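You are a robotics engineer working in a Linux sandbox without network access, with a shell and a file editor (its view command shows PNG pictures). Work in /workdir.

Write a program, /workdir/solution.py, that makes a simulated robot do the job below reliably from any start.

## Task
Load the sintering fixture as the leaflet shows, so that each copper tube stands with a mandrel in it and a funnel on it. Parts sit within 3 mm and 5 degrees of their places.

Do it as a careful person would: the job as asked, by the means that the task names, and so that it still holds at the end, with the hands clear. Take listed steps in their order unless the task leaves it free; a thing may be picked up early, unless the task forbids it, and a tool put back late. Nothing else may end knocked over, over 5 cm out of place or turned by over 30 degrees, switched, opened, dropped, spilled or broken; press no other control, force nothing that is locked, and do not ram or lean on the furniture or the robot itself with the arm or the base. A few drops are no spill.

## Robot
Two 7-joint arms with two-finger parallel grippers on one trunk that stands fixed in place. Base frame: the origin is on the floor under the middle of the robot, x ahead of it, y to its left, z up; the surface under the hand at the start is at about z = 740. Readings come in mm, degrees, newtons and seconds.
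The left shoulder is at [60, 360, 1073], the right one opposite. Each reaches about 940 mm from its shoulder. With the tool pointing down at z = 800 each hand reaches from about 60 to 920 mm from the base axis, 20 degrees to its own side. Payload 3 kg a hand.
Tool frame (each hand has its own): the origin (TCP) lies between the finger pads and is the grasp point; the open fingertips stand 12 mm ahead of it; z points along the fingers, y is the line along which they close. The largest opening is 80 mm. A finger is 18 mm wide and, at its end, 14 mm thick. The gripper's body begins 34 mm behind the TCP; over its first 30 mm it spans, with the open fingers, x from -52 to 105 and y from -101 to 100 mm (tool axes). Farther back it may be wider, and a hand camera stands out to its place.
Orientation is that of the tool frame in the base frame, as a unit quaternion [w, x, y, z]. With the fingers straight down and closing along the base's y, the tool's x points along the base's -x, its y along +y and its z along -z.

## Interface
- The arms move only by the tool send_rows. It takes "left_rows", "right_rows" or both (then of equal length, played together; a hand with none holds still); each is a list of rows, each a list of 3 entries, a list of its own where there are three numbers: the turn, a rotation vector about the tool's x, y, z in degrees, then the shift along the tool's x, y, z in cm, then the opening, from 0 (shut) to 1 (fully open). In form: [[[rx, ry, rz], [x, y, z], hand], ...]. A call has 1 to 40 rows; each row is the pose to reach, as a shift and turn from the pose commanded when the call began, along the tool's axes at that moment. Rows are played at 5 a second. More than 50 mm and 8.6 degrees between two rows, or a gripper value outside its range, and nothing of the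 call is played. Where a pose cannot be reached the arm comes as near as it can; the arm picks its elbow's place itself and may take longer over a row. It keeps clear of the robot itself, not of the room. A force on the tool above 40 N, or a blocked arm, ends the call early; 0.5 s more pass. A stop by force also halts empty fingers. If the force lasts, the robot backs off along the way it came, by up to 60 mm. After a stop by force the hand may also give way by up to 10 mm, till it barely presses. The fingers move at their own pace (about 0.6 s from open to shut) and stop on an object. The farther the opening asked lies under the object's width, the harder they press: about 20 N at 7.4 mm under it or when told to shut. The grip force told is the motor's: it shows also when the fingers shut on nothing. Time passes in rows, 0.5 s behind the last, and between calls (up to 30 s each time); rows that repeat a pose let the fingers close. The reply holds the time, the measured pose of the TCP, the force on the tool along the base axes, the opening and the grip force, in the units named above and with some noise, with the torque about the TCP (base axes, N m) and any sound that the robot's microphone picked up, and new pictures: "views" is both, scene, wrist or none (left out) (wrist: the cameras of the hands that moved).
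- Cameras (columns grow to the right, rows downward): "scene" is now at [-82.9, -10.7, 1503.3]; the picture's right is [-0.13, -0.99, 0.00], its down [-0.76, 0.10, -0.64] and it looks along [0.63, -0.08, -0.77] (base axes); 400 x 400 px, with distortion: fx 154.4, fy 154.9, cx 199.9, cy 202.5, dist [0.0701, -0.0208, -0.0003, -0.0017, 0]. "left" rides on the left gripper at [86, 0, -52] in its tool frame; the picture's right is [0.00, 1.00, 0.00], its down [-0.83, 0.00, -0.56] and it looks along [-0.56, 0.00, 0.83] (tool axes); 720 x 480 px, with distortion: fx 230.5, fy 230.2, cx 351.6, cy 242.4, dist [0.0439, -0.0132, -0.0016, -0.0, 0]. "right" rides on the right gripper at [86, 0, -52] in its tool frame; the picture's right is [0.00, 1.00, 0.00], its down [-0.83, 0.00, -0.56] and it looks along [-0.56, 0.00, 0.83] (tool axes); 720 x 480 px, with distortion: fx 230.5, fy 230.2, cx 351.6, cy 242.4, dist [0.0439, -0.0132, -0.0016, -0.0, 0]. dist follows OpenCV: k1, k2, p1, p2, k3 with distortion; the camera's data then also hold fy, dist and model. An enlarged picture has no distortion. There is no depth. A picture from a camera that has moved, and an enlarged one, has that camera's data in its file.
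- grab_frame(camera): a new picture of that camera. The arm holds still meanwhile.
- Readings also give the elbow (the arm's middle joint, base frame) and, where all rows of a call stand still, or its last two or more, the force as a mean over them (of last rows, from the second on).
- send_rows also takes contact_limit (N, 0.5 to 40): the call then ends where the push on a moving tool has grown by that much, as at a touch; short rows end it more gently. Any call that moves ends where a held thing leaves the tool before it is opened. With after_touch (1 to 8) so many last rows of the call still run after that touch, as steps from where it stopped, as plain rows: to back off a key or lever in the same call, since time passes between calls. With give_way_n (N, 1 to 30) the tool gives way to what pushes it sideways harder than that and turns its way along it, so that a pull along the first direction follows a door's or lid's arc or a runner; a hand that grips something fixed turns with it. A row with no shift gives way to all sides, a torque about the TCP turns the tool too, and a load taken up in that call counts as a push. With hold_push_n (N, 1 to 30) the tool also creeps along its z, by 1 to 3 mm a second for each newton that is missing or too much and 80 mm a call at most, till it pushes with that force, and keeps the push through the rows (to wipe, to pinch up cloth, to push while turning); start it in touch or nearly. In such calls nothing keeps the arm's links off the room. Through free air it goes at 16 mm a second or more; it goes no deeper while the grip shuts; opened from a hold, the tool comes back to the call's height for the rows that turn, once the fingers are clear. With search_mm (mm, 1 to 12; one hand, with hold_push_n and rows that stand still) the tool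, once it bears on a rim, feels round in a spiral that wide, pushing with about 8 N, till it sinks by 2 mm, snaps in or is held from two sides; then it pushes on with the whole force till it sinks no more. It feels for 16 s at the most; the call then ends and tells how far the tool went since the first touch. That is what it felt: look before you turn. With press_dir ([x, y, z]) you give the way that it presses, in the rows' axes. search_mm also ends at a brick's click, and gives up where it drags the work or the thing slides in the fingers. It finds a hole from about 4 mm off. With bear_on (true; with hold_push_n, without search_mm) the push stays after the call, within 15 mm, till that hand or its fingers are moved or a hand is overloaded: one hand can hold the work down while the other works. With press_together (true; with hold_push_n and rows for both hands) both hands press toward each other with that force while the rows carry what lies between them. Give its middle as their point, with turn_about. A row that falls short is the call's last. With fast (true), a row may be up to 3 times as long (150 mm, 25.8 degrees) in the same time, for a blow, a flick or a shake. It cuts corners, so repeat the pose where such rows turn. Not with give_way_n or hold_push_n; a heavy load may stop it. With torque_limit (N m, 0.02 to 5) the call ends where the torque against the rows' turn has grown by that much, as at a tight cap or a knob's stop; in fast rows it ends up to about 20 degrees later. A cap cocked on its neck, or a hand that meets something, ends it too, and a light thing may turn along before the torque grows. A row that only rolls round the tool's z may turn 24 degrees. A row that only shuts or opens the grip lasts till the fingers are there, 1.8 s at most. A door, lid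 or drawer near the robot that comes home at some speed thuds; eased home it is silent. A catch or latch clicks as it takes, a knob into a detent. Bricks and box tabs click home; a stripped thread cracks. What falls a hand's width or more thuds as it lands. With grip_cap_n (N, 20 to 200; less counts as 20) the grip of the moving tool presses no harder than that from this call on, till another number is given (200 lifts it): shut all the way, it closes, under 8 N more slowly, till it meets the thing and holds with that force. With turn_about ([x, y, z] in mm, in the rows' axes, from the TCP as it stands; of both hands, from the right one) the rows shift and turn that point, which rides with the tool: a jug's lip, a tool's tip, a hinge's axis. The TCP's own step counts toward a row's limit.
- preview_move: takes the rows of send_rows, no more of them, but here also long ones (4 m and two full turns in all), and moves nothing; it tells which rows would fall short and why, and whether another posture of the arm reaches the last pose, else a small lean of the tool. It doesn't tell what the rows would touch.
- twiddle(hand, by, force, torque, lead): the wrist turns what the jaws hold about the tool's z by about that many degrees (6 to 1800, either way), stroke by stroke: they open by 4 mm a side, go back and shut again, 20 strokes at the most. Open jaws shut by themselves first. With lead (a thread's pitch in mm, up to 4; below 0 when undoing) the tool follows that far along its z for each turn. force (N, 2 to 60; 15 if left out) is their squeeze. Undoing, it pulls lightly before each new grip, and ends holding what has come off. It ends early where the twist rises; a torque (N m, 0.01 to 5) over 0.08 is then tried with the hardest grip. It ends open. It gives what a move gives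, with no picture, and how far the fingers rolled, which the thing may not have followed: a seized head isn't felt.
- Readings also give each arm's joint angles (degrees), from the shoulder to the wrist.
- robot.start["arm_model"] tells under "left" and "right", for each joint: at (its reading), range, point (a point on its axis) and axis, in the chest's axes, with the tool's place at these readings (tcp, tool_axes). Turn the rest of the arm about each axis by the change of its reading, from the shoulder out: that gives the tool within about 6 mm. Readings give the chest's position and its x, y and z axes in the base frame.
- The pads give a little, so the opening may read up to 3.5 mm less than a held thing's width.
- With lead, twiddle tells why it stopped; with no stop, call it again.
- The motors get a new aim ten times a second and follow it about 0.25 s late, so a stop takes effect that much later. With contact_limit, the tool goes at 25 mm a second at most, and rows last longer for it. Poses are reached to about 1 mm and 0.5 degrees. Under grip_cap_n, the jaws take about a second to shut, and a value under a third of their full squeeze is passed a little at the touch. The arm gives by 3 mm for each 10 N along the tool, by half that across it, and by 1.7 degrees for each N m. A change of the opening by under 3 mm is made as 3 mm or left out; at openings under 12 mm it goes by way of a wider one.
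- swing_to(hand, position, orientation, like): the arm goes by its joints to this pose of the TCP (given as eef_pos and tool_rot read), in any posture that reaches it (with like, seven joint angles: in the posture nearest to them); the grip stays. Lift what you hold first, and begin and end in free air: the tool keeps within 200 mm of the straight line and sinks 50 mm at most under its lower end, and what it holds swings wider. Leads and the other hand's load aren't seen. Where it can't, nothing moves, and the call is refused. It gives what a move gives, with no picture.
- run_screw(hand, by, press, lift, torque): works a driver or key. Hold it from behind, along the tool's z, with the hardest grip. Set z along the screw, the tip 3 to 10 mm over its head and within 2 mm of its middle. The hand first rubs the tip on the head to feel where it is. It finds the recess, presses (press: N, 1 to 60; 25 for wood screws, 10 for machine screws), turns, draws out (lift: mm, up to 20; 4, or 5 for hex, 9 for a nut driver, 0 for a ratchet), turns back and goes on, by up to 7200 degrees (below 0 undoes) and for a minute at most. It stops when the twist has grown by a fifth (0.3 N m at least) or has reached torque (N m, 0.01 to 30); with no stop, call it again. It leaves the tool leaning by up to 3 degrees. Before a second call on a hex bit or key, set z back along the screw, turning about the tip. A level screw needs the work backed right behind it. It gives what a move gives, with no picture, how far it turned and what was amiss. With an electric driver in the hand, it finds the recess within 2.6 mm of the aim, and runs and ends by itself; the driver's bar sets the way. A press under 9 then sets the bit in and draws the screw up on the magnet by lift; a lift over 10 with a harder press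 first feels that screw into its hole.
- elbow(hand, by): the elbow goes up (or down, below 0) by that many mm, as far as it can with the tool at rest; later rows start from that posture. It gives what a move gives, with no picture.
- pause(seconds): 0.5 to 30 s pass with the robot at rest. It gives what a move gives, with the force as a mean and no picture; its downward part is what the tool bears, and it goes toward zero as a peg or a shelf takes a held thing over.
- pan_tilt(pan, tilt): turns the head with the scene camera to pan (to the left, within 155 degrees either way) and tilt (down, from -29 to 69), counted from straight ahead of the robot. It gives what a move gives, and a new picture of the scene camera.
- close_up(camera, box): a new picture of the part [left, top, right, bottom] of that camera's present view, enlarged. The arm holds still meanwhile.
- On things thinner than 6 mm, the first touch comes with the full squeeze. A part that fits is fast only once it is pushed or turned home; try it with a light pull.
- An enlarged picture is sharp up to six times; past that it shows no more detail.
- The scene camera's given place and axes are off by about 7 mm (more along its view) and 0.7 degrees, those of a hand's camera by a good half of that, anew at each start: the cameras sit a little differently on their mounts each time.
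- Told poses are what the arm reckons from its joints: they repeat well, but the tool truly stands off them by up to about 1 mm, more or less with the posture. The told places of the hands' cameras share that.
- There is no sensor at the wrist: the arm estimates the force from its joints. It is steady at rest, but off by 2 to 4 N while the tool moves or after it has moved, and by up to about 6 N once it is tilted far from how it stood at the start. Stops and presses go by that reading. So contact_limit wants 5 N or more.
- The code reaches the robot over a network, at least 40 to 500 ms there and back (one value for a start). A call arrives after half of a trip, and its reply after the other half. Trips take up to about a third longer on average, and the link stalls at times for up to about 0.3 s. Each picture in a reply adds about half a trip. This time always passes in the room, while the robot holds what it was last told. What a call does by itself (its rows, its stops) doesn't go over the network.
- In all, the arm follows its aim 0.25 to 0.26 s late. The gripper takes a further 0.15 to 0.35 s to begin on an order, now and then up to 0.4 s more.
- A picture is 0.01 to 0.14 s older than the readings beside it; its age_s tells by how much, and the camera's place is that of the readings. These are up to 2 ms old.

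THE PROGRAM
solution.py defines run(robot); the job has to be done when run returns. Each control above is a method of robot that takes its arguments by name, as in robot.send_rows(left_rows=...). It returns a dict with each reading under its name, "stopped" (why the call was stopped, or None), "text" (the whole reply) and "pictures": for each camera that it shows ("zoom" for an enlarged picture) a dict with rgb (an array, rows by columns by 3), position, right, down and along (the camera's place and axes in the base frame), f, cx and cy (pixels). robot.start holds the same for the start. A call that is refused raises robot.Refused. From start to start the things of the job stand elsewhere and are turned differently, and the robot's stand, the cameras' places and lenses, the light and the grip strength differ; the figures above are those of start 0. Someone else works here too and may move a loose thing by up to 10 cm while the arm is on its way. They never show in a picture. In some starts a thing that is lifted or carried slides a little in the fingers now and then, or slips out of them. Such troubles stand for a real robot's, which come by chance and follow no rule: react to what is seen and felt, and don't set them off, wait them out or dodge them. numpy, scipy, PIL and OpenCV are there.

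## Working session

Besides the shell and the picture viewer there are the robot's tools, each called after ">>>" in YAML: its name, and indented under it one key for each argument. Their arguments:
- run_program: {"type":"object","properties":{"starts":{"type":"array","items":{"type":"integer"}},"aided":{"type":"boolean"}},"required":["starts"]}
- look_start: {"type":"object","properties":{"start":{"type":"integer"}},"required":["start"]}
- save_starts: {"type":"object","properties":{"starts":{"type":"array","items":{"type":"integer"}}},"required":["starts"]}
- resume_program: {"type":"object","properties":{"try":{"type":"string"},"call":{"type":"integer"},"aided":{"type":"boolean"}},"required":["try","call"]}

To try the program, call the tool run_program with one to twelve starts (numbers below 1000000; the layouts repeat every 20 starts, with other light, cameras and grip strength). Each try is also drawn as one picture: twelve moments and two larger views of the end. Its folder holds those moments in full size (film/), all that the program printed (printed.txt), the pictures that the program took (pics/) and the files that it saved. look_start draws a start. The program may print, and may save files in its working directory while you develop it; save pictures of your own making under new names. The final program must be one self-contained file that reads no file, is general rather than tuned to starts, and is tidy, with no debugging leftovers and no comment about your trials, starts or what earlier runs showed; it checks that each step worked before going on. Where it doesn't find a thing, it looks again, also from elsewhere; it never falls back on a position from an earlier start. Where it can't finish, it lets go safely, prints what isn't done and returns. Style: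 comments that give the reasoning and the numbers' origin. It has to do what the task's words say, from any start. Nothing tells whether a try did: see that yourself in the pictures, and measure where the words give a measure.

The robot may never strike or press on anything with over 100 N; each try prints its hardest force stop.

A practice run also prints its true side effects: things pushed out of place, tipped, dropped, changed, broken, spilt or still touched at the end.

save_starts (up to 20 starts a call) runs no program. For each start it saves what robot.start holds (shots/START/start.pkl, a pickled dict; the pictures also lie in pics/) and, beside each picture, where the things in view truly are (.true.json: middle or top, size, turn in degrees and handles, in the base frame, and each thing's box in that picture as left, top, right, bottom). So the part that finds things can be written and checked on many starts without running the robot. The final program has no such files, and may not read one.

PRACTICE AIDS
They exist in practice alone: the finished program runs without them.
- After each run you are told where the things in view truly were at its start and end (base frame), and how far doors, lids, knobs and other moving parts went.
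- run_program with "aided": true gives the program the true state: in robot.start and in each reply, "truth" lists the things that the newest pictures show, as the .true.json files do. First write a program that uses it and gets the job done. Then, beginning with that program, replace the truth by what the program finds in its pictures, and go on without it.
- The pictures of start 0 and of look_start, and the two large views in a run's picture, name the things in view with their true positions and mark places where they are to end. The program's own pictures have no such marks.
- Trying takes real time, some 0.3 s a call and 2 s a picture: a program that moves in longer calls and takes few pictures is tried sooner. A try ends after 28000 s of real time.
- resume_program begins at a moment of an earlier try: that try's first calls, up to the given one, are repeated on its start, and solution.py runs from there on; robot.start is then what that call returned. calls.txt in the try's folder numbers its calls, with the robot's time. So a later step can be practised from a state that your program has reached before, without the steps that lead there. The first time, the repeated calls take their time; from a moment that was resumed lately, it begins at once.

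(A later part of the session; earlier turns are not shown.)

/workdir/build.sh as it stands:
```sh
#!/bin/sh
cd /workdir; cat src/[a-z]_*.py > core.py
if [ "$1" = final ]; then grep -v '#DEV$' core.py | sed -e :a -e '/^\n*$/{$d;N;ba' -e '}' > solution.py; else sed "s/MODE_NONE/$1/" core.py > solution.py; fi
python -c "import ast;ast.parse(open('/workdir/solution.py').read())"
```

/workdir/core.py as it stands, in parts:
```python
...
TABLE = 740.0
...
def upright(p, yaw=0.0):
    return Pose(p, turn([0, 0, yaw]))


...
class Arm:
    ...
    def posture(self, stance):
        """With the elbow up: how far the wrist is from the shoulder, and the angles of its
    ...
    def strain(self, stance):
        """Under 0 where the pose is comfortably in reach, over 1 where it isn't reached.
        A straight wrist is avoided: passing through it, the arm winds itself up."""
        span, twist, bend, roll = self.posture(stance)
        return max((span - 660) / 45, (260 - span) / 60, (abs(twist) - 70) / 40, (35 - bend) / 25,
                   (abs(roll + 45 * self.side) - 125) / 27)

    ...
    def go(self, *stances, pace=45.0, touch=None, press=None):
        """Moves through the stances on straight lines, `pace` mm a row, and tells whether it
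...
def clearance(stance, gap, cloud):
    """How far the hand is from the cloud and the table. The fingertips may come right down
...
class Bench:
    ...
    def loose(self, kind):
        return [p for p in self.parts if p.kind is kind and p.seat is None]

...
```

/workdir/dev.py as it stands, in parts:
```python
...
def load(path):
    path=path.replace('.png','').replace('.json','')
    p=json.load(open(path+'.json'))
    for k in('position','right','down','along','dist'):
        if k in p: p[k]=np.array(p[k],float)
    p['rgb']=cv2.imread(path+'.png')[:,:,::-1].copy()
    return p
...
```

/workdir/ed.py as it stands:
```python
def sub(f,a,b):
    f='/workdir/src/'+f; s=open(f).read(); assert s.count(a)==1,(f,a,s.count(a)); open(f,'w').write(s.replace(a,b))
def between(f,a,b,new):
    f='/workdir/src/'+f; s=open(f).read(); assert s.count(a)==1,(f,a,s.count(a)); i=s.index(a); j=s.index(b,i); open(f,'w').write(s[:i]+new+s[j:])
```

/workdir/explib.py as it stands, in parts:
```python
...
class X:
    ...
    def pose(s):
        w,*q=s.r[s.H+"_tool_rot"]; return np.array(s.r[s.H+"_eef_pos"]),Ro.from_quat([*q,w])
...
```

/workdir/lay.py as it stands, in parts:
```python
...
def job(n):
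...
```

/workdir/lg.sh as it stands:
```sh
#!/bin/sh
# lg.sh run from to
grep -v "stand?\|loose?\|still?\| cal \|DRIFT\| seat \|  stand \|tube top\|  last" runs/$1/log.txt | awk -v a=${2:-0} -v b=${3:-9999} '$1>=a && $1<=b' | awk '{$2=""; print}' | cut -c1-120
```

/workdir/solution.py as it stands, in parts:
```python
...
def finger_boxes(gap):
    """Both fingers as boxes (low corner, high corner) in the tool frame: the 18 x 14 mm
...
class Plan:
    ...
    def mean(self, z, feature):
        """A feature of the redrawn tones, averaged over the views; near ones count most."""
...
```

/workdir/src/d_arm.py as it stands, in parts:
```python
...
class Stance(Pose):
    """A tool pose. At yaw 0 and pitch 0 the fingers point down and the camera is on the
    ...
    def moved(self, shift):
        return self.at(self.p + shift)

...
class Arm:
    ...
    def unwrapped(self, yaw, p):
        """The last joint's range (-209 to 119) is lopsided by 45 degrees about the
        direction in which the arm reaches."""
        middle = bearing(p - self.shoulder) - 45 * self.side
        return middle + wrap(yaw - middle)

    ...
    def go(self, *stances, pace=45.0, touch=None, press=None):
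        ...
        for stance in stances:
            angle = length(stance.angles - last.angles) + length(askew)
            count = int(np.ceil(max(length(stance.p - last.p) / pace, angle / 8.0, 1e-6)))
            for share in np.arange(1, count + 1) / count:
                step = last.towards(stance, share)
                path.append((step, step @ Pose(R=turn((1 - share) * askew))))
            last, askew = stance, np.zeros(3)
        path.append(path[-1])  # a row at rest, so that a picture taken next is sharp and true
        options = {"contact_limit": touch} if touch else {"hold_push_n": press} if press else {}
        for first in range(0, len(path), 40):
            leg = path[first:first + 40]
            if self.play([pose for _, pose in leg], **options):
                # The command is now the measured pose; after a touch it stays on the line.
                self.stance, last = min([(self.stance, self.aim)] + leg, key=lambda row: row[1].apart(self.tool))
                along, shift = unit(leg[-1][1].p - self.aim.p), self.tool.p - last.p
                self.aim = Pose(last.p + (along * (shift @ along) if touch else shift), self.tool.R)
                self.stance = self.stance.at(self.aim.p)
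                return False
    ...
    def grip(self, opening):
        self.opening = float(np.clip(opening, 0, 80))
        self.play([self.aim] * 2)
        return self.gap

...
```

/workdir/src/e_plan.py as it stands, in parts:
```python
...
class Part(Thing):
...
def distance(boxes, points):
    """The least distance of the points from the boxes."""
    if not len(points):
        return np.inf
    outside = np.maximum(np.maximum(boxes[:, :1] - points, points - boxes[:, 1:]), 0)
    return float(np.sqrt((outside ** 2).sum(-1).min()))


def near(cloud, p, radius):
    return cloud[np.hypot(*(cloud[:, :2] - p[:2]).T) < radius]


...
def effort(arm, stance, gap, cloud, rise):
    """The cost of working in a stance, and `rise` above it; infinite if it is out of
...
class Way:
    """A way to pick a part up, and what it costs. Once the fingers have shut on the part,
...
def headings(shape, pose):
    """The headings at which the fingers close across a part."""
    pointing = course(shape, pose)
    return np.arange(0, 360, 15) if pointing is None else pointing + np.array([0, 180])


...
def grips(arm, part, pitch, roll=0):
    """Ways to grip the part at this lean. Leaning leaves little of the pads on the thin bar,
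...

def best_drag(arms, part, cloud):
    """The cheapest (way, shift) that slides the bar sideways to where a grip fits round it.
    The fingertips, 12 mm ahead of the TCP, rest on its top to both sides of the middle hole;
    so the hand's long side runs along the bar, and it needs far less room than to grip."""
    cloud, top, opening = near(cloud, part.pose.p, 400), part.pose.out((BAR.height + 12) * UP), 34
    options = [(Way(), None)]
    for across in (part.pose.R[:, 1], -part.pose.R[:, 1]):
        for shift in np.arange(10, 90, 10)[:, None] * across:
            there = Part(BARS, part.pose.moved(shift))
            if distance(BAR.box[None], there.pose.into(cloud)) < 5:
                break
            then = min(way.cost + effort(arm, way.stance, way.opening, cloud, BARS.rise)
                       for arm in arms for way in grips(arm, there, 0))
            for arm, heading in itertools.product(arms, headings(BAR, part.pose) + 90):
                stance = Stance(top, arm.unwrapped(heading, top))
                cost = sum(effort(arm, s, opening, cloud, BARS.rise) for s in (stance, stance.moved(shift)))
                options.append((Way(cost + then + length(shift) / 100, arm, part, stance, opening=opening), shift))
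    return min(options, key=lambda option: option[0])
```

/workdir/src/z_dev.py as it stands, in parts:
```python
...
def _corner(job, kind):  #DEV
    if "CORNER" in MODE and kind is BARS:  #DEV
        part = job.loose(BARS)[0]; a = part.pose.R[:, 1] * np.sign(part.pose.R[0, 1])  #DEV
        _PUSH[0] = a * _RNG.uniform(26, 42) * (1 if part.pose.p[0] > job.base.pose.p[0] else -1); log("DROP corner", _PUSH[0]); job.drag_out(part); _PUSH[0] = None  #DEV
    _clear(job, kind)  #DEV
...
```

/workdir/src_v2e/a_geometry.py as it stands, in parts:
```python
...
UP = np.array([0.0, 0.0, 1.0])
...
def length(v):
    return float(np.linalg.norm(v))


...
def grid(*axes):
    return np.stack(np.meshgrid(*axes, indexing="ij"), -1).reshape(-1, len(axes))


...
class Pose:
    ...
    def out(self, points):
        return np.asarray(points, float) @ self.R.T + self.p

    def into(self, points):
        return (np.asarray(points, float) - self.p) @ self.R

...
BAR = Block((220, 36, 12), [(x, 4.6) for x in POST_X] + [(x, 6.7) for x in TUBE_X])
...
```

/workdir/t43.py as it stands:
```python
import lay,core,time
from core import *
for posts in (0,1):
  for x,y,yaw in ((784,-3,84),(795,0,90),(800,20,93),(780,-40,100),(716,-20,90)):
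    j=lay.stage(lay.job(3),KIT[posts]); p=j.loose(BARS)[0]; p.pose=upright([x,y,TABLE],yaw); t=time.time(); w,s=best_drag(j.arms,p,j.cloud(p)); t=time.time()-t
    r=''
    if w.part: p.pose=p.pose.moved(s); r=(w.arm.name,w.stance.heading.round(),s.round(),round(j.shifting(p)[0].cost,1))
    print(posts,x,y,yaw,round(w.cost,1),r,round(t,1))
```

```bash
cd /workdir && sed -n 381,732p src/f_job.py
```

```text
        if found.support > 0.35:
            part.pose = found.pose
        return found.support > 0.35 or found.seen < 0.1

    def pick(self, way):
        """Takes hold of the part and draws it up; tells whether it has it."""
        arm, part, planned = way.arm, way.part, way.part.pose

        def stance():
            """The planned stance, carried along with what the looks have found since."""
            pointing = course(part.shape, planned)
            swing = 0 if pointing is None else wrap(course(part.shape, part.pose) - pointing)
            held_at = [pose.out(part.kind.hold * UP) for pose in (planned, part.pose)]
            shift = held_at[1] + turn([0, 0, swing]) @ (way.stance.p - held_at[0]) - way.stance.p
            shift[2] *= way.stance.p[2] > TABLE + 20  # down there the table sets the height
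            return Stance(way.stance.p + shift, *(way.stance.angles + [swing, 0, 0]))

        log("pick", part.kind.name, arm.name, way.cost, way.stance.p, way.stance.angles, way.opening)  #DEV
        self.use(arm)
        arm.opening = way.opening
        above = part.skin[:, 2].max() + 45
        self.travel(arm, way.stance.level(max(above, self.HIGH)))
        wide = arm.look()
        if not self.unchanged(wide):
            return False
        arm.go(way.stance.level(above))
        if not self.sight(arm, part, wide) or stance().apart(way.stance) > 8:
            return False  # not where the plan had it: plan again
        arm.go(stance().level(above - 25))
        if any(arm.go(stance(), pace=4, touch=self.TOUCH) for _ in range(2)) and self.steady(arm, part):
            if length(stance().p - arm.tool.p) > 1.5:
                arm.go(stance(), pace=2.5, touch=self.TOUCH)
            off = inject_grip(arm, part)  #DEV
            arm.grip(0)
            arm.part, part.grip = part, squared(arm.tool.inverse() @ part.pose)
            part.grip = off(part.grip)  #DEV
            log("  grip", arm.gap, part.grip.p, arm.force)  #DEV
            if way.gaps[0] < arm.gap < way.gaps[1]:
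                self.parts.remove(part)
                self.move(arm, arm.stance.moved(45 * UP), pace=12)  # slowly out of the 24 mm deep hole
                return True
        arm.failed.append(way.stance)
        self.release(arm, way.opening, above)
        return False

    def release(self, arm, opening, height):
        arm.part = None
        arm.grip(opening)
        with contextlib.suppress(FellShort):  # the next travel gets the arm out of that
            arm.go(arm.stance.level(max(height, arm.stance.p[2])), pace=20)

    # ---- placing

    def sight_base(self, own, side, among):
        """The base's pose as the working arm sees it from here, or None; and the other
        hand's view, shifted by the mm or two that it needs to agree."""
        seen = fit(own, self.fixture(), self.base.pose, (0,) * 6, (1, 1, 0.3, 0, 0, 0.15), among=among)
        afar = fit([side], self.fixture(), seen.pose, (0, 5, 5, 0, 0, 0), (0.5, 3, 3, 0, 0, 0),
                   side.camera @ Pose(R=turn([0, -90, 0])), among)
        log("  seat", seen.pose.p - self.base.pose.p, seen.support, afar.pose.p - seen.pose.p, afar.support, tag=(own[-1], seen))  #DEV
        if afar.support > 0.3:
            side = side.as_from(side.told.moved(seen.pose.p - afar.pose.p))
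        return seen.pose if seen.support > 0.3 else None, side

    def sight_seat(self, views, kind, x, base, among):
        """A mandrel or a funnel has to meet the top of its tube, which has a mm of play."""
        seat = self.seat_pose(kind, x, base)
        if kind in (MANDRELS, FUNNELS):
            tube = self.seat_pose(TUBES, x, base)
            others = self.others(*(p for p in self.seated() if p.kind is TUBES and p.seat == x))
            others.members += among.members
            found = fit(views, TUBE, tube, (0,) * 6, (0.2, 0.2, 0.2, 0.5, 0.5, 0), among=others)
            lean = found.pose.out(TUBE.height * UP) - tube.out(TUBE.height * UP)
            log("  tube top", lean, found.support, tag=(views[1], found))  #DEV
            if found.support > 0.4:
                seat = seat.moved(0.7 * lean * [1, 1, 0])
        return seat

    def lower(self, arm, stance, drop):
        """Lowers the load till it touches, and tells how far short of the stance that was.
        The arm stops a quarter of a second late, so it creeps. A stop anywhere but on the
        rim, `drop` above, may be a chamfer or the arm's own error: then it goes on once more."""
        self.move(arm, stance.moved((drop + 36) * UP), stance.moved((drop + 7) * UP))
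        short = np.inf
        for _ in range(3):
            self.move(arm, stance.moved(-7 * UP), pace=2.5, touch=self.TOUCH)
            before, short = short, arm.tool.p[2] - stance.p[2]
            log("  down", short, arm.tool.p - stance.p, arm.force)  #DEV
            if short < 2.5 or abs(short - drop) < 2 or before - short < 1.5:
                break
        return short

    def put(self, arm, goal, x, swing):
        """Brings the load to rest in its seat at `x`, or else on the table; tells whether
        it is there. `swing` is how far it may have turned in the fingers."""
        part, kind = arm.part, arm.part.kind
        drop = 0 if x is None else kind.entry - kind.rest
        cost, stance = best_placing(arm, part, part.grip, goal, self.cloud(), arm.stance.heading)
        log(" put", x, cost, stance.heading, stance.pitch)  #DEV
        if cost == np.inf:
            return False
        # Two looks, both higher than a load can slide. The bar hides the fixture from the
        # camera, so that is looked at from beside it.
        hover, own = stance.moved([-65 if kind is BARS and drop else 0, 0, drop]), []
        for height in (61, 36):
            self.travel(arm, hover.moved(height * UP))
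            load = (arm.tool @ part.grip).out(part.shape.skin)
            box = np.vstack([load, load - 25 * UP, goal.out(grid([-55, 55], [-35, 35], [drop]))])
            own.append(arm.look(box))
        side = self.other(arm).look(box)
        hand = (Hand(arm.gap), own[-1].tool)
        carried = Group([hand] + [(part.shape, view.tool @ part.grip) for view in own])
        base, side = self.sight_base(own, side, carried)
        grip, found = fit_held(own, side, part.shape, part.grip, swing, Group([hand]))
        if found.support > 0.4 and (base or x is None):
            part.grip = grip
            if x is not None:
                goal = self.sight_seat([*own, side], kind, x, base, carried)
            stance = placing_stance(part, grip, goal, stance.heading)
            # Under 8 mm short it is well into its hole, and slides the rest by itself.
            if -5 < self.lower(arm, stance, drop) < 8:
                return True
            self.move(arm, stance.at(arm.stance.p).level(stance.p[2] + drop + 30), pace=8)
        arm.failed.append(stance)
        return False

    def check(self, part):
        """Looks whether a part sits in its seat, if in doubt from more sides. One that is
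        stuck too high counts as loose again; one that isn't there as lost."""
        views, among = [], self.others(part)
        for swing in (None, -35, 35):
            views.append(self.busy.look(part.skin, most=3) if swing is None
                         else self.look_over(part.pose.p - [50, 0, 0], self.HIGH, swing, part.skin))
            found = fit(views, part.shape, part.pose, (2, 2, 12, 0, 0, 0), (1, 1, 6, 0.8, 0.8, 0.5), among=among)
            there = part.kind.evidence(views, found, among) > 0.4
            log("  check", found.pose.p - part.pose.p, found.pose.tilt, found.support, part.kind.evidence(views, found, among), tag=(views[-1], found))  #DEV
            off = length(middle(part.shape, found.pose) - middle(part.shape, part.pose))
            if there and off < 3 and found.pose.tilt < 5:  # the task's own limits
                return
        part.seat = None
        if there:
            part.pose = found.pose
        else:
            self.forget(part)

    # ---- the steps

    def carry(self, way, goal, x=None):
        """One go at bringing a part to its seat at `x`, or to a place on the table. If it
        won't go in, it is put back where it came from, to be gripped afresh."""
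        arm, part, kind = way.arm, way.part, way.part.kind
        try:
            if not self.pick(way):
                return
            inject_drop(self, arm, part, goal)  #DEV
            if any(self.put(arm, goal, x, swing) for swing in (8, 20, 35, 35)):
                part = Part(kind, goal, seat=x)
            else:
                back = placing_stance(part, part.grip, part.pose, way.stance.heading)
                self.travel(arm, back.moved(55 * UP))
                self.lower(arm, back, 25)
        except Slipped:
            print(f"A {kind.name} slipped out of the fingers.")
            place = (arm.tool @ part.grip).p
            log("SLIPPED", arm.tool.p, arm.tool.p - way.stance.p, arm.gap, [l for l in arm.said.split("\n") if "sound" in l or "heard" in l or "thud" in l])  #DEV
            if x is None or length((place - goal.p)[:2]) > 5:
                self.release(arm, kind.opening, self.HIGH)
                self.lost_at = place
                return
            part = Part(kind, goal, seat=x)
        self.parts.append(part)
        self.release(arm, kind.opening, part.skin[:, 2].max() + 40)
        if part.seat is not None:
            self.check(part)

    def shifting(self, part):
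        """The cheapest (way, goal) that brings a part to a free spot, standing if it can stand
        there. Else it is laid where, and pointing so, that a hand can then stand it up."""
        kind, cloud, fallen = part.kind, self.cloud(part), part.pose.tilt > 20
        spots = self.free_spots(part, 55 if fallen else 20)
        options = [(best_way(self.arms, part, spot, cloud), spot) for spot in (spots[:8] if fallen else spots[:16:4])]
        best = min(options, key=lambda option: option[0])
        if not fallen or (best[0].part and kind is FUNNELS):
            return best
        laid = [Part(kind, part.shape.lying(spot.p, pointing)) for spot in spots for pointing in range(0, 360, 45)]
        ends = spots[:4] if kind is FUNNELS else [self.seat_pose(kind, x) for x in self.empty_seats(kind)]
        options = [(np.inf, Way(), None)]
        for arm in self.arms:
            ways = [next(grips(arm, there, -42)) for there in laid]
            ways.sort(key=lambda w: effort(arm, w.stance, w.opening, near(cloud, w.stance.p, 330), kind.rise))
            for there in (way.part for way in ways[:5]):
                way = best_way(self.arms, part, there.pose, cloud)
                then = min(20, *(best_way([arm], there, end, cloud).cost for end in ends))  # at worst it is laid anew
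                options.append((way.cost + then, way, there.pose))
        return min(options, key=lambda option: option[0])[1:]

    def draw_out(self, part):
        """Brings a funnel that lies in a corner into the open, in a rough grip. It is set down
        with the hand leaning as it did to take it, and then has to be found afresh."""
        cloud = self.cloud(part)
        way = min(rough_grips(self.arms, part, cloud))
        way = inject_rough(self, part, cloud, way)  #DEV
        arm, (_, pitch, roll), height = way.arm, way.stance.angles, way.stance.p[2]
        stances = [Stance(spot.p, arm.unwrapped(heading, spot.p), pitch, roll).level(height)
                   for spot in self.free_spots(part, 55)[:4] for heading in range(0, 360, 30)]
        costs = [way.cost + effort(arm, stance, way.opening, cloud, FUNNELS.rise) for stance in stances]
        log("draw out", way.cost, min(costs), way.stance.angles - [course(FUNNEL, part.pose), 0, 0], way.opening)  #DEV
        if min(costs) == np.inf:
            return False
        stance = stances[np.argmin(costs)]
        stance = inject_wall(self, way, cloud, stance)  #DEV
        with contextlib.suppress(Slipped):
            if not self.pick(way):
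                return True
            self.travel(arm, stance.moved(45 * UP))
            self.lower(arm, stance, 0)
        self.lost_at = arm.tool.p
        self.release(arm, way.opening, self.HIGH)
        return True

    def drag_out(self, part):
        """Slides the bar out of a corner under the fingertips; then it has to be found afresh."""
        way, shift = best_drag(self.arms, part, self.cloud(part))
        log("drag out", way.cost, part.pose.p, part.pose.yaw, shift)  #DEV
        if not way.part:
            return False
        shift = inject_drag(way, shift)  #DEV
        arm = way.arm
        self.use(arm)
        arm.opening = way.opening
        self.travel(arm, way.stance.moved(25 * UP))
        touched = not arm.go(way.stance.moved(-8 * UP), pace=2.5, touch=self.TOUCH)
        log("  touch", touched, arm.tool.p - way.stance.p, arm.force)  #DEV
        if touched and arm.tool.p[2] < way.stance.p[2] + 3:  # it is on the bar, and on nothing higher
            arm.go(arm.stance.moved(shift), pace=5, press=10)
            log("  dragged", arm.tool.p - way.stance.p, arm.force)  #DEV
        else:
            arm.failed.append(way.stance)
        self.forget(part)
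        self.release(arm, way.opening, self.HIGH)
        return True

    def loosen(self, part):
        """The last resort for a part that no exact grip fits round; tells whether it tried."""
        if part.kind is BARS:
            return self.drag_out(part)
        return part.kind is FUNNELS and lies(part.pose) and self.draw_out(part)

    def shift(self, part):
        """Moves a part that can't be brought to its seat from where it is; tells whether it tried."""
        way, goal = self.shifting(part)
        log("shift", part.kind.name, way.cost, goal and goal.p, goal and goal.tilt)  #DEV
        if way.part:
            self.carry(way, goal)
        return bool(way.part) or self.loosen(part)

    def clear_the_way(self, kind):
        """The bar or a funnel may stand so near the base that the hand could hardly get at
        it once the fixture has grown. Such a part is moved first, if that clearly pays."""
        seat = self.seat_pose(kind, 0)
        grown = [self.seat_pose(k, x).out(k.shape.skin) for k in KIT[:KIT.index(kind)] for x in k.xs]

        def later(part, pose):
            return best_way(self.arms, Part(kind, pose), seat, np.vstack([self.cloud(part), *grown])).cost

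        def moved(part):
            cost = later(part, part.pose)
            way, goal = self.shifting(part) if cost > 3 else (Way(), None)
            pays = way.cost + 1 < cost and later(part, goal) + 2 < cost
            log("clear", part.kind.name, cost, way.cost, goal and goal.p, pays)  #DEV
            if pays:
                self.carry(way, goal)
            return pays or (cost == way.cost == np.inf and self.loosen(part))

        for _ in range(len(kind.xs) + 5):
            if self.lost_at is not None:
                self.survey()
            if not any(moved(part) for part in self.loose(kind) if length(part.pose.p - self.base.pose.p) < 230):
                return

    def install(self, kind):
        """Fills the seats of one kind, the most awkward seat first, each with the handiest
        part, or with the part that is stuck in it. A fallen part needs a leaning hand and so
        the most room: it comes before the others, and gets the easiest seat."""
        for _ in range(len(kind.xs) + 12):
            if not self.empty_seats(kind):
                return
            if self.lost_at is not None or not self.loose(kind):
                self.survey()
            if self.empty_seats(kind) and not self.loose(kind):
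                raise GiveUp(f"no further {kind.name} is to be found in reach")
            fallen, ways = [p for p in self.loose(kind) if p.pose.tilt > 20], []
            for x in self.empty_seats(kind):
                seat = self.seat_pose(kind, x)
                stuck = [p for p in self.loose(kind) if length((p.pose.p - seat.p)[:2]) < 8]
                way = min(best_way(self.arms, p, seat, self.cloud(p)) for p in stuck or fallen or self.loose(kind))
                ways += [(way, seat, x)] * bool(way.part)
            if ways:
                self.carry(*(min if fallen else max)(ways, key=lambda option: option[0]))
            elif not any(self.shift(p) for p in fallen or self.loose(kind) if not p.hole):
                # What no hand can get at may have been misread, so it is searched for afresh.
                for part in fallen or self.loose(kind):
                    self.doubt(part)
        if self.empty_seats(kind):
            raise GiveUp(f"a {kind.name} won't go into its place")

    def inspect(self):
        """A last look at the funnels. They ride on everything else, so they would show it
        if anything had been knocked since it was checked."""
        funnels = [part for part in self.seated() if part.kind is FUNNELS]
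        self.busy.opening = 80
        box = np.vstack([part.skin for part in funnels])
        view = self.look_over(self.base.pose.p - [110, 0, 0], self.HIGH + 20, 0, box)
        for part in funnels:
            log("  last", FUNNELS.stands_at([view], part.pose, self.others(part)))  #DEV
            if FUNNELS.stands_at([view], part.pose, self.others(part)) < 0.4:
                self.check(part)

    def work(self):
        self.find(self.find_base(), fallen=False)
        self.survey(fallen=False)
        if not all(thing.pose for thing in (self.leaflet, *self.stands.values())):
            raise GiveUp("the leaflet or a stand wasn't found, so the hands can't go down safely")
        for kind in (BARS, FUNNELS):
            self.clear_the_way(kind)
        for kind in KIT:
            self.install(kind)
        self.inspect()
        self.install(FUNNELS)

    def withdraw(self, arm):
        """Sets down what the hand still holds, on whatever is under it, and parks it."""
        if arm.part:
            with contextlib.suppress(FellShort):
                arm.go(arm.stance.level(TABLE + 15), pace=4, touch=self.TOUCH)
            self.release(arm, arm.part.kind.opening, self.HIGH)
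        self.park(arm)


def run(robot):
    job = Job(robot)
    try:
        job.work()
        print("The fixture is loaded.")
    except (GiveUp, robot.Refused) as reason:
        undone = [f"{len(job.empty_seats(kind))} x {kind.name}" for kind in KIT if job.empty_seats(kind)]
        print(f"Not finished: {reason}. Not put in: {', '.join(undone) or 'nothing'}.")
    for arm in job.arms:
        try:
            job.withdraw(arm)
        except (GiveUp, robot.Refused) as reason:
            print(f"The {arm.name} arm isn't parked: {reason}.")
```

```bash
cd /workdir && python - <<'E'
from ed import *
between('e_plan.py','def best_drag','    return min(options, key=lambda option: option[0])','''def best_drag(arms, part, cloud):
    """The cheapest (way, shift) that slides the bar sideways to where a grip fits round it.
    The fingertips rest on its top, to both sides of the middle hole; so the hand's long
    side runs along the bar, and it needs far less room than to grip."""
    cloud, top, opening = near(cloud, part.pose.p, 400), part.pose.out(BAR.height * UP), 34
    ways, options = [], [(Way(), None)]
    for arm, heading, pitch in itertools.product(arms, headings(BAR, part.pose) + 90, (0, 12, -12, 24, -24)):
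        stance = Stance(top, arm.unwrapped(heading, top), pitch)
        corners = [stance.out(grid(*box.T)) for box in finger_boxes(opening)]
        tips = np.vstack(corners)
        tips = tips[tips[:, 2] < tips[:, 2].min() + 0.1]
        stance = stance.moved(top - tips.mean(0))
        ways.append(Way(effort(arm, stance, opening, cloud, BARS.rise), arm, part, stance, opening=opening))
    for across in (part.pose.R[:, 1], -part.pose.R[:, 1]):
        for shift in np.arange(10, 90, 10)[:, None] * across:
            there = Part(BARS, part.pose.moved(shift))
            if distance(BAR.box[None], there.pose.into(cloud)) < 5:
                break
            then = min(way.cost + effort(arm, way.stance, way.opening, cloud, BARS.rise)
                       for arm in arms for way in grips(arm, there, 0))
            for way in sorted(ways)[:4]:
                cost = way.cost + effort(way.arm, way.stance.moved(shift), opening, cloud, BARS.rise) + then
                options.append((Way(cost + length(shift) / 100, way.arm, part, way.stance, opening=opening), shift))
''')
sub('d_arm.py','''        options = {"contact_limit": touch} if touch else {"hold_push_n": press} if press else {}
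''','''        options = {"contact_limit": touch} if touch else {}
        if press:
            options.update(hold_push_n=press, press_dir=(-UP @ self.aim.R).tolist())
''')
E
grep -n "def finger_boxes" -A12 src/*.py; grep -n "def grid" -A5 src/a_geometry.py; sh build.sh final; python t43.py; cp final_v2.py solution.py
```

```text
src/b_vision.py:10:def finger_boxes(gap):
src/b_vision.py-11-    """Both fingers as boxes (low corner, high corner) in the tool frame: the 18 x 14 mm
src/b_vision.py-12-    ends, and the shanks, which step outward in two stages."""
src/b_vision.py-13-    boxes = []
src/b_vision.py-14-    for inner, outer, wide, back, front in ((0, 14, 9, -11, 12), (3, 20, 10, -21, -11), (7, 27, 11, -36, -21)):
src/b_vision.py-15-        boxes.append(((-wide, gap / 2 + inner, back), (wide, gap / 2 + outer, front)))
src/b_vision.py-16-        boxes.append(((-wide, -gap / 2 - outer, back), (wide, -gap / 2 - inner, front)))
src/b_vision.py-17-    return np.array(boxes, float)
src/b_vision.py-18-
src/b_vision.py-19-
src/b_vision.py-20-def told_camera(picture):
src/b_vision.py-21-    axes = np.column_stack([picture[k] for k in ("right", "down", "along")])
src/b_vision.py-22-    return Pose(picture["position"], Rotation.from_matrix(axes).as_matrix())
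53:def grid(*axes):
54-    return np.stack(np.meshgrid(*axes, indexing="ij"), -1).reshape(-1, len(axes))
55-
56-
57-def spaced(low, high, step):
58-    return np.linspace(low, high, int(np.ceil(abs(high - low) / step)) + 1)
0 784 -3 84 12.8 ('left', np.float64(-6.0), array([-40.,   4.,   0.]), np.float64(3.8)) 2.2
0 795 0 90 inf  3.2
0 800 20 93 inf  2.9
0 780 -40 100 6.0 ('right', np.float64(10.0), array([-39.,  -7.,   0.]), np.float64(9.0)) 2.6
0 716 -20 90 5.4 ('right', np.float64(-0.0), array([30., -0., -0.]), np.float64(4.5)) 3.4
1 784 -3 84 13.4 ('right', np.float64(174.0), array([-40.,   4.,   0.]), np.float64(8.5)) 2.4
1 795 0 90 inf  3.2
1 800 20 93 inf  2.5
1 780 -40 100 6.0 ('right', np.float64(10.0), array([-39.,  -7.,   0.]), np.float64(9.0)) 2.5
1 716 -20 90 5.8 ('right', np.float64(-0.0), array([30., -0., -0.]), np.float64(6.0)) 3.1
```

```bash
cd /workdir && python - <<'E'
from ed import *
between('e_plan.py','    for arm, heading, pitch in itertools.product(arms, headings(BAR, part.pose) + 90','        ways.append(Way(effort(arm, stance','''    for arm, heading, pitch in itertools.product(arms, headings(BAR, part.pose) + 90, range(-36, 37, 6)):
        stance = Stance(top, arm.unwrapped(heading, top), pitch)
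        stance = stance.moved(-stance.R @ [9 * np.sign(pitch), 0, 12])  # leaning, they rest on an edge
''')
E
sh build.sh final; python t43.py; cp final_v2.py solution.py
cat > t44.py <<'E'
import lay,core
from core import *
j=lay.job(3); p=j.loose(BARS)[0]; p.pose=upright([795,0,TABLE],90); c=j.cloud(p); top=p.pose.out(12*UP)
print(j.leaflet.pose.p,j.leaflet.pose.yaw, distance(BAR.box[None],p.pose.into(c)))
for arm in j.arms:
  for h in headings(BAR,p.pose)+90:
    for pitch in range(-36,37,6):
        s=Stance(top,arm.unwrapped(h,top),pitch); s=s.moved(-s.R@[9*np.sign(pitch),0,12])
        if arm.strain(s)<1.3: print(arm.name,round(s.heading),pitch,round(arm.strain(s),2),round(arm.strain(s.moved(75*UP)),2),round(clearance(s,34,c),1),np.round(arm.posture(s)))
E
python t44.py
```

```text
0 784 -3 84 13.1 ('right', np.float64(174.0), array([-40.,   4.,   0.]), np.float64(3.8)) 2.2
0 795 0 90 12.9 ('left', np.float64(-180.0), array([-50.,   0.,   0.]), np.float64(4.3)) 3.2
0 800 20 93 15.0 ('left', np.float64(-177.0), array([-60.,  -3.,   0.]), np.float64(7.1)) 2.8
0 780 -40 100 6.0 ('right', np.float64(10.0), array([-39.,  -7.,   0.]), np.float64(9.0)) 2.6
0 716 -20 90 5.3 ('right', np.float64(-0.0), array([30., -0., -0.]), np.float64(4.5)) 3.3
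1 784 -3 84 13.4 ('right', np.float64(174.0), array([-40.,   4.,   0.]), np.float64(8.5)) 2.5
1 795 0 90 12.2 ('left', np.float64(0.0), array([-50.,   0.,   0.]), np.float64(7.2)) 3.3
1 800 20 93 16.0 ('left', np.float64(3.0), array([-60.,  -3.,   0.]), np.float64(7.1)) 2.8
1 780 -40 100 6.0 ('right', np.float64(10.0), array([-39.,  -7.,   0.]), np.float64(9.0)) 2.8
1 716 -20 90 5.3 ('right', np.float64(-0.0), array([30., -0., -0.]), np.float64(6.0)) 3.6
[820.6   74.65 740.  ] -87.30500000000002 3.1927396257504803
left -180 -36 0.63 0.56 19.7 [ 674.   48.   19. -103.]
left -180 -30 0.49 0.38 13.6 [ 674.   35.   23. -123.]
left -180 -24 0.49 0.22 0.8 [ 682.   22.   29. -136.]
left -180 -18 0.77 0.54 0.0 [ 695.   13.   38. -144.]
left -180 -12 1.1 0.91 0.0 [ 710.    7.   49. -149.]
left 0 12 1.1 0.91 13.9 [710.   7.  49.  31.]
left 0 18 0.77 0.54 7.1 [695.  13.  38.  36.]
left 0 24 0.49 0.22 0.0 [682.  22.  29.  44.]
left 0 30 0.49 0.38 0.0 [674.  35.  23.  57.]
left 0 36 0.63 0.56 -0.9 [674.  48.  19.  77.]
right 180 -36 0.63 0.56 19.7 [674. -48.  19. 103.]
right 180 -30 0.49 0.38 13.6 [674. -35.  23. 123.]
right 180 -24 0.49 0.22 0.8 [682. -22.  29. 136.]
right 180 -18 0.77 0.54 0.0 [695. -13.  38. 144.]
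right 180 -12 1.1 0.91 0.0 [710.  -7.  49. 149.]
right 0 12 1.1 0.91 13.9 [710.  -7.  49. -31.]
right 0 18 0.77 0.54 7.1 [695. -13.  38. -36.]
right 0 24 0.49 0.22 0.0 [682. -22.  29. -44.]
right 0 30 0.49 0.38 0.0 [674. -35.  23. -57.]
right 0 36 0.63 0.56 -0.9 [674. -48.  19. -77.]
```

```bash
cd /workdir && sh build.sh CORNER && grep -c inject solution.py
```

```text
11
```

>>> run_program:
  starts: [3,43,63]

```text
start 3: the program ran to its end; ended at 668 s after 349 calls; force stops 0; side effects: none; picture: runs/093_start3/film.png
truly, at the start (base frame, mm): ceramic post middle [505.0, 152.0, 792.0], turned -99.0 degrees; ceramic post middle [498.0, 109.0, 792.0], turned -99.0 degrees; guide bar middle [757.0, 1.0, 746.0], turned 90.0 degrees; swaged tube middle [722.0, 271.0, 801.0], turned -120.0 degrees; swaged tube middle [700.0, 233.0, 801.0], turned -120.0 degrees; swaged tube middle [678.0, 195.0, 801.0], turned -120.0 degrees; steel mandrel middle [568.0, -207.0, 813.0], turned -97.0 degrees; steel mandrel middle [563.0, -251.0, 813.0], turned -97.0 degrees; steel mandrel middle [558.0, -295.0, 813.0], turned -97.0 degrees; powder funnel middle [608.0, 53.0, 765.0], turned 38.0 degrees; powder funnel middle [560.0, -49.0, 765.0], turned -138.0 degrees; powder funnel middle [618.0, -404.0, 765.0], turned -4.0 degrees; post stand middle [502.0, 131.0, 755.0], turned -99.0 degrees; tube stand middle [700.0, 233.0, 755.0], turned -120.0 degrees; mandrel stand middle [563.0, -251.0, 755.0], turned -97.0 degrees
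truly, at the end (base frame, mm): ceramic post middle [660.0, -145.0, 791.0], turned -85.0 degrees; ceramic post middle [660.0, 45.0, 791.0], turned -116.0 degrees; guide bar middle [660.0, -50.0, 819.0], turned 90.0 degrees; swaged tube middle [660.0, -98.0, 803.0], turned -165.0 degrees; swaged tube middle [660.0, -50.0, 803.0], turned -166.0 degrees; swaged tube middle [660.0, -2.0, 803.0], turned -135.0 degrees; steel mandrel middle [660.0, -98.0, 823.0], turned -114.0 degrees; steel mandrel middle [659.0, -50.0, 823.0], turned -115.0 degrees; steel mandrel middle [659.0, -2.0, 824.0], turned -70.0 degrees; powder funnel middle [660.0, -50.0, 850.0], turned 143.0 degrees; powder funnel middle [660.0, -98.0, 850.0], turned -108.0 degrees; powder funnel middle [661.0, -2.0, 850.0], turned 71.0 degrees
A guide bar slipped out of the fingers.
The fixture is loaded.

start 43: the program ran to its end; ended at 693 s after 334 calls; force stops 0; side effects: none; picture: runs/093_start43/film.png
truly, at the start (base frame, mm): ceramic post middle [505.0, 152.0, 792.0], turned -99.0 degrees; ceramic post middle [498.0, 109.0, 792.0], turned -99.0 degrees; guide bar middle [757.0, 1.0, 746.0], turned 90.0 degrees; swaged tube middle [722.0, 271.0, 801.0], turned -120.0 degrees; swaged tube middle [700.0, 233.0, 801.0], turned -120.0 degrees; swaged tube middle [678.0, 195.0, 801.0], turned -120.0 degrees; steel mandrel middle [568.0, -207.0, 813.0], turned -97.0 degrees; steel mandrel middle [563.0, -251.0, 813.0], turned -97.0 degrees; steel mandrel middle [558.0, -295.0, 813.0], turned -97.0 degrees; powder funnel middle [608.0, 53.0, 765.0], turned 38.0 degrees; powder funnel middle [560.0, -49.0, 765.0], turned -138.0 degrees; powder funnel middle [618.0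, -404.0, 765.0], turned -4.0 degrees; mandrel stand middle [563.0, -251.0, 755.0], turned -97.0 degrees; post stand middle [502.0, 131.0, 755.0], turned -99.0 degrees; tube stand middle [700.0, 233.0, 755.0], turned -120.0 degrees; sintering leaflet middle [917.0, 81.0, 873.0], turned -87.0 degrees
truly, at the end (base frame, mm): ceramic post middle [660.0, -145.0, 791.0], turned -130.0 degrees; ceramic post middle [660.0, 45.0, 791.0], turned -115.0 degrees; guide bar middle [660.0, -50.0, 819.0], turned 90.0 degrees; swaged tube middle [660.0, -98.0, 803.0], turned -165.0 degrees; swaged tube middle [660.0, -50.0, 803.0], turned -165.0 degrees; swaged tube middle [660.0, -2.0, 803.0], turned -135.0 degrees; steel mandrel middle [660.0, -98.0, 823.0], turned -115.0 degrees; steel mandrel middle [660.0, -51.0, 823.0], turned -115.0 degrees; steel mandrel middle [660.0, -3.0, 823.0], turned -81.0 degrees; powder funnel middle [661.0, -50.0, 850.0], turned 144.0 degrees; powder funnel middle [660.0, -98.0, 850.0], turned -108.0 degrees; powder funnel middle [661.0, -2.0, 850.0], turned 71.0 degrees
The fixture is loaded.

start 63: the program ran to its end; ended at 682 s after 331 calls; force stops 1, the hardest at 40 N; side effects: none; picture: runs/093_start63/film.png
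truly, at the start (base frame, mm): ceramic post middle [505.0, 152.0, 792.0], turned -99.0 degrees; ceramic post middle [498.0, 109.0, 792.0], turned -99.0 degrees; guide bar middle [757.0, 1.0, 746.0], turned 90.0 degrees; swaged tube middle [722.0, 271.0, 801.0], turned -120.0 degrees; swaged tube middle [700.0, 233.0, 801.0], turned -120.0 degrees; swaged tube middle [678.0, 195.0, 801.0], turned -120.0 degrees; steel mandrel middle [568.0, -207.0, 813.0], turned -97.0 degrees; steel mandrel middle [563.0, -251.0, 813.0], turned -97.0 degrees; steel mandrel middle [558.0, -295.0, 813.0], turned -97.0 degrees; powder funnel middle [608.0, 53.0, 765.0], turned 38.0 degrees; powder funnel middle [560.0, -49.0, 765.0], turned -138.0 degrees; powder funnel middle [618.0, -404.0, 765.0], turned -4.0 degrees; post stand middle [502.0, 131.0, 755.0], turned -99.0 degrees; tube stand middle [700.0, 233.0, 755.0], turned -120.0 degrees; mandrel stand middle [563.0, -251.0, 755.0], turned -97.0 degrees
truly, at the end (base frame, mm): ceramic post middle [660.0, -145.0, 791.0], turned -85.0 degrees; ceramic post middle [660.0, 45.0, 791.0], turned -116.0 degrees; guide bar middle [660.0, -50.0, 819.0], turned 90.0 degrees; swaged tube middle [660.0, -98.0, 803.0], turned -165.0 degrees; swaged tube middle [660.0, -50.0, 803.0], turned -165.0 degrees; swaged tube middle [660.0, -2.0, 803.0], turned -135.0 degrees; steel mandrel middle [659.0, -99.0, 823.0], turned -114.0 degrees; steel mandrel middle [659.0, -50.0, 823.0], turned -114.0 degrees; steel mandrel middle [660.0, -2.0, 823.0], turned -69.0 degrees; powder funnel middle [660.0, -51.0, 850.0], turned -67.0 degrees; powder funnel middle [660.0, -98.0, 850.0], turned -108.0 degrees; powder funnel middle [660.0, -2.0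, 850.0], turned 71.0 degrees
The fixture is loaded.
```

```bash
cd /workdir && for r in 093_start3 093_start43 093_start63; do echo == $r; sh lg.sh $r | grep -n "DROP\|drag\|touch\|clear\|shift\|found\|STOP\|SLIP\|pick guide\|DRIFT"; done
```

```text
== 093_start3
9:46  found guide bar [758.2 1.1 745.4] 0.00 0.69
10:46  found funnel [609.7 53.2 765.2] 0.00 0.59
11:46  found funnel [560.9 -49.0 765.0] 0.00 0.45
12:46  found funnel [618.2 -407.4 765.0] 0.00 0.43
13:46  DROP corner [29.9 -0.2 -0.0]
14:46  drag out 8.25 [758.2 1.1 739.4] 89.67 [-10.0 0.1 0.0]
17:53  touch True [0.5 -0.6 2.1] [-5.2 -0.2 3.7]
18:54  dragged [31.6 -1.9 1.8] [-3.7 -1.3 9.9]
19:62  found guide bar [781.2 0.5 745.9] 0.00 0.70
20:62  clear guide bar inf 12.33 [446.1 -229.9 740.0] True
21:62  pick guide bar left 12.33 [762.6 -15.9 758.8] [-91.9 0.0 -6.0] 80
28:80  clear funnel 2.36 inf None False
29:80  clear funnel 0.50 inf None False
48:123  pick guide bar left 0.48 [446.2 -205.9 753.5] [-90.2 0.0 0.0] 50
55:138  STOP left [484.9 -159.7 929.6] stopped in row 7 (left hand): the held thing left the tool; the commanded pose is no
56:138  SLIPPED [484.9 -159.7 929.6] [38.7 46.1 176.1] 0.00 []
57:146  found guide bar [458.8 -218.1 746.1] 0.00 0.69
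58:146  pick guide bar left 1.72 [448.2 -192.9 753.6] [-95.5 0.0 0.0] 70
== 093_start43
9:46  found guide bar [757.3 1.5 745.5] 0.00 0.71
10:46  found funnel [608.8 53.4 765.3] 0.00 0.59
11:46  found funnel [617.2 -405.6 765.0] 0.00 0.57
12:46  found funnel [560.3 -48.3 765.1] 0.00 0.48
13:46  DROP corner [27.1 -0.1 -0.0]
14:46  drag out 8.54 [757.3 1.5 739.5] 89.81 [-10.0 0.0 0.0]
17:53  touch True [-0.2 -0.6 1.7] [0.8 2.7 -0.8]
18:54  dragged [26.8 -1.9 1.3] [-3.7 4.1 9.1]
19:62  found guide bar [779.7 1.2 745.8] 0.00 0.66
20:62  clear guide bar inf 11.10 [445.1 -229.7 740.0] True
21:62  pick guide bar left 11.10 [761.0 24.6 758.8] [-88.4 0.0 -6.0] 80
28:80  clear funnel 2.35 inf None False
29:80  clear funnel 0.51 inf None False
48:123  pick guide bar left 0.45 [445.1 -205.7 753.5] [-90.0 0.0 0.0] 50
== 093_start63
9:46  found guide bar [758.0 0.2 745.6] 0.00 0.69
10:46  found funnel [609.9 52.3 765.0] 0.00 0.61
11:46  found funnel [618.7 -408.2 764.9] 0.00 0.53
12:46  found funnel [560.6 -49.0 765.0] 0.00 0.49
13:46  DROP corner [34.2 -0.2 -0.0]
14:46  drag out 12.19 [758.0 0.2 739.6] 89.72 [-10.0 0.0 0.0]
17:53  touch True [-0.2 -0.6 1.4] [-1.0 -0.3 0.5]
18:54  dragged [34.1 -1.0 1.4] [-4.2 0.3 9.4]
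19:62  found guide bar [780.0 -0.0 745.8] 0.00 0.71
20:62  clear guide bar inf 15.45 [445.9 -231.0 740.0] True
21:62  pick guide bar left 15.45 [761.5 -16.4 758.8] [-92.0 0.0 -6.0] 80
28:80  clear funnel 2.41 inf None False
29:80  clear funnel 0.50 inf None False
48:123  pick guide bar left 0.47 [445.9 -207.0 753.5] [-90.1 0.0 0.0] 50
```

```bash
cd /workdir && sh lg.sh 093_start63 40 90; python - <<'E'
import pickle
s,calls,t=pickle.load(open('runs/093_start63/rec.pkl','rb'))
for i,(n,k,r) in enumerate(calls):
    if r.get('stopped') and ('40' in r['stopped'] or i<90): print(i+1,n,{a:b for a,b in k.items() if 'rows' not in a},r['stopped'][:300])
for i in (52,53,54): print(calls[i][2]['text'][:1200]); print()
E
ls runs/093_start63/pics | sed -n 20,50p
```

```text
46  leaflet [820.6 74.8 740.0] -87.65 0.64
46  stand tube 1.25 [700.5 231.5 739.5] 3
46  stand mandrel 1.44 [562.9 -252.2 739.8] 3
46  stand post 1.26 [503.2 130.6 739.6] 2
46  found guide bar [758.0 0.2 745.6] 0.00 0.69
46  found funnel [609.9 52.3 765.0] 0.00 0.61
46  found funnel [618.7 -408.2 764.9] 0.00 0.53
46  found funnel [560.6 -49.0 765.0] 0.00 0.49
46  DROP corner [34.2 -0.2 -0.0]
46  drag out 12.19 [758.0 0.2 739.6] 89.72 [-10.0 0.0 0.0]
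49  swing right [0.0 0.6 -0.2]
51  swing left [0.5 -0.4 -0.3]
53  touch True [-0.2 -0.6 1.4] [-1.0 -0.3 0.5]
54  dragged [34.1 -1.0 1.4] [-4.2 0.3 9.4]
62  found guide bar [780.0 -0.0 745.8] 0.00 0.71
62  clear guide bar inf 15.45 [445.9 -231.0 740.0] True
62  pick guide bar left 15.45 [761.5 -16.4 758.8] [-92.0 0.0 -6.0] 80
66  sight [-0.1 0.4 0.4] 0.00 0.74 0.74
69  steady [-0.1 0.1 0.4] 0.00 0.68
70  grip 35.90 [16.5 0.0 20.1] [-1.7 0.5 2.5]
71  put None 0.76 -90.14 -0.10
76  hand SLID [-0.8 -0.2 1.8] 0.68 [-0.8 -0.2 1.9] 0.68 [71.3 71.2 60.2]
78  down 0.98 [0.3 0.8 1.0] [-0.5 -0.4 0.3]
80  clear funnel 2.41 inf None False
80  clear funnel 0.50 inf None False
80  pick post right 0.40 [506.8 152.3 808.6] [45.0 0.0 0.0] 32
83  swing left [0.1 -0.5 0.3]
85  swing right [0.5 -0.0 -0.2]
89  sight [-0.0 0.0 0.2] 0.77
53 send_rows {'contact_limit': 7.0} stopped in row 13 (left hand): the force on the tool changed by as much as was asked; the commanded pose now lies on the row's line, as far along as the tool got
78 send_rows {'contact_limit': 7.0} stopped in row 4 (left hand): the force on the tool passed its limit at 40 N (the readings are from after the stop); the commanded pose is now the measured one
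clock: 112.0
left_eef_pos: [763.0, -0.7, 765.6]
left_tool_rot: [0.105, 0.001, 0.995, -0.001]
left_wrist_force: [-1.0, -0.3, 0.5]
left_ft_torque: [-0.1, 0.08, -0.02]
left_finger_gap: 34.3
left_finger_force: 0.1
left_joint angles: [25.2, 63.9, 4.0, 66.5, -13.9, 39.7, 36.5]
left_elbow: [347.0, 219.2, 1138.1]
right_eef_pos: [340.5, -499.1, 1089.6]
right_tool_rot: [0.229, -0.445, 0.857, 0.119]
right_wrist_force: [1.9, -0.1, 1.2]
right_ft_torque: [0.09, 0.22, 0.02]
right_finger_gap: 80.0
right_finger_force: 0.0
right_joint angles: [20.6, -75.0, -54.2, 157.2, -26.9, 71.3, -57.0]
right_elbow: [-190.1, -526.0, 1200.9]
left joints allow a turn about the tool's z of: [260.0, -100.0]
chest position: [-0.2, 0.1, 1073.0]
chest axes: [[1.0, 0.0, 0.0], [0.0, 1.0, 0.0], [0.0, 0.0, 1.0]]
head pan, tilt: [-1.8, 43.8]
stopped in row 13 (left hand): the force on the tool changed by as much as was asked; the commanded pose now lies on the row's line, as far along as the tool got

clock: 114.3
left_eef_pos: [797.3, -1.1, 765.6]
left_tool_rot: [0.105, 0.004, 0.994, -0.001]
left_wrist_force: [-4.2, 0.3, 9.4]
left_ft_torque: [-0.1, 0.19, 0.14]
left_finger_gap: 33.9
left_finger_force: 0.1
left_joint angles: [24.7, 73.3, 4.5, 48.6, -12.7, 47.7, 32.8]
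left_elbow: [354.0, 218.0, 1085.2]
right_eef_pos: [340.4, -499.1, 1089.7]
right_tool_rot: [0.229, -0.445, 0.858, 0.118]
right_wrist_force: [2.0, -0.3, 2.0]
right_ft_torque: [0.03, 0.24, 0.02]
right_finger_gap: 80.0
right_finger_force: 0.1
right_joint angles: [20.6, -75.0, -54.2, 157.2, -26.9, 71.3, -57.0]
right_elbow: [-190.1, -526.0, 1200.9]
left joints allow a turn about the tool's z of: [250.0, -90.0]
chest position: [-0.4, 0.1, 1073.0]
chest axes: [[1.0, 0.0, 0.0002], [0.0, 1.0, 0.0], [-0.0002, 0.0, 1.0]]
head pan, tilt: [-1.8, 43.8]

clock: 115.5
left_eef_pos: [797.4, -1.0, 765.6]
left_tool_rot: [0.106, 0.004, 0.994, -0.001]
left_wrist_force: [-3.8, 0.3, 9.4]
left_mean force: [-2.84, -0.17, 8.86]
left_ft_torque: [-0.06, 0.21, 0.15]
left_finger_gap: 34.3
left_finger_force: 0.1
left_joint angles: [24.6, 73.3, 4.4, 48.7, -12.7, 47.7, 32.8]
left_elbow: [354.0, 218.0, 1085.2]
right_eef_pos: [340.4, -499.1, 1089.7]
right_tool_rot: [0.229, -0.445, 0.858, 0.118]
right_wrist_force: [2.0, -0.2, 2.0]
right_mean force: [1.82, -0.09, 2.06]
right_ft_torque: [0.02, 0.23, 0.01]
right_finger_gap: 80.0
right_finger_force: 0.1
right_joint angles: [20.6, -75.0, -54.2, 157.2, -26.9, 71.3, -57.0]
right_elbow: [-190.1, -526.0, 1200.9]
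left joints allow a turn about the tool's z of: [250.0, -90.0]
chest position: [-0.4, 0.1, 1073.0]
chest axes: [[1.0, 0.0, 0.0002], [0.0, 1.0, 0.0], [-0.0002, 0.0, 1.0]]
head pan, tilt: [-1.8, 43.8]

019_zoom.png
022_zoom.json
022_zoom.png
023_left.json
023_left.png
025_zoom.json
025_zoom.png
026_left.json
026_left.png
029_left.json
029_left.png
038_zoom.json
038_zoom.png
040_zoom.json
040_zoom.png
043_zoom.json
043_zoom.png
044_right.json
044_right.png
046_zoom.json
046_zoom.png
049_zoom.json
049_zoom.png
050_right.json
050_right.png
052_zoom.json
052_zoom.png
053_right.json
053_right.png
056_right.json
056_right.png
```

```bash
cd /workdir && python - <<'E'
from ed import *
sub('f_job.py','''            arm.go(arm.stance.moved(shift), pace=5, press=10)
''','''            arm.go(*[arm.stance] * 5, arm.stance.moved(shift), pace=5, press=12)  # the push takes a second to grow
''')
sub('z_dev.py','uniform(26, 42)','uniform(33, 39)')
E
sh build.sh CORNER
```

```text
(no output)
```

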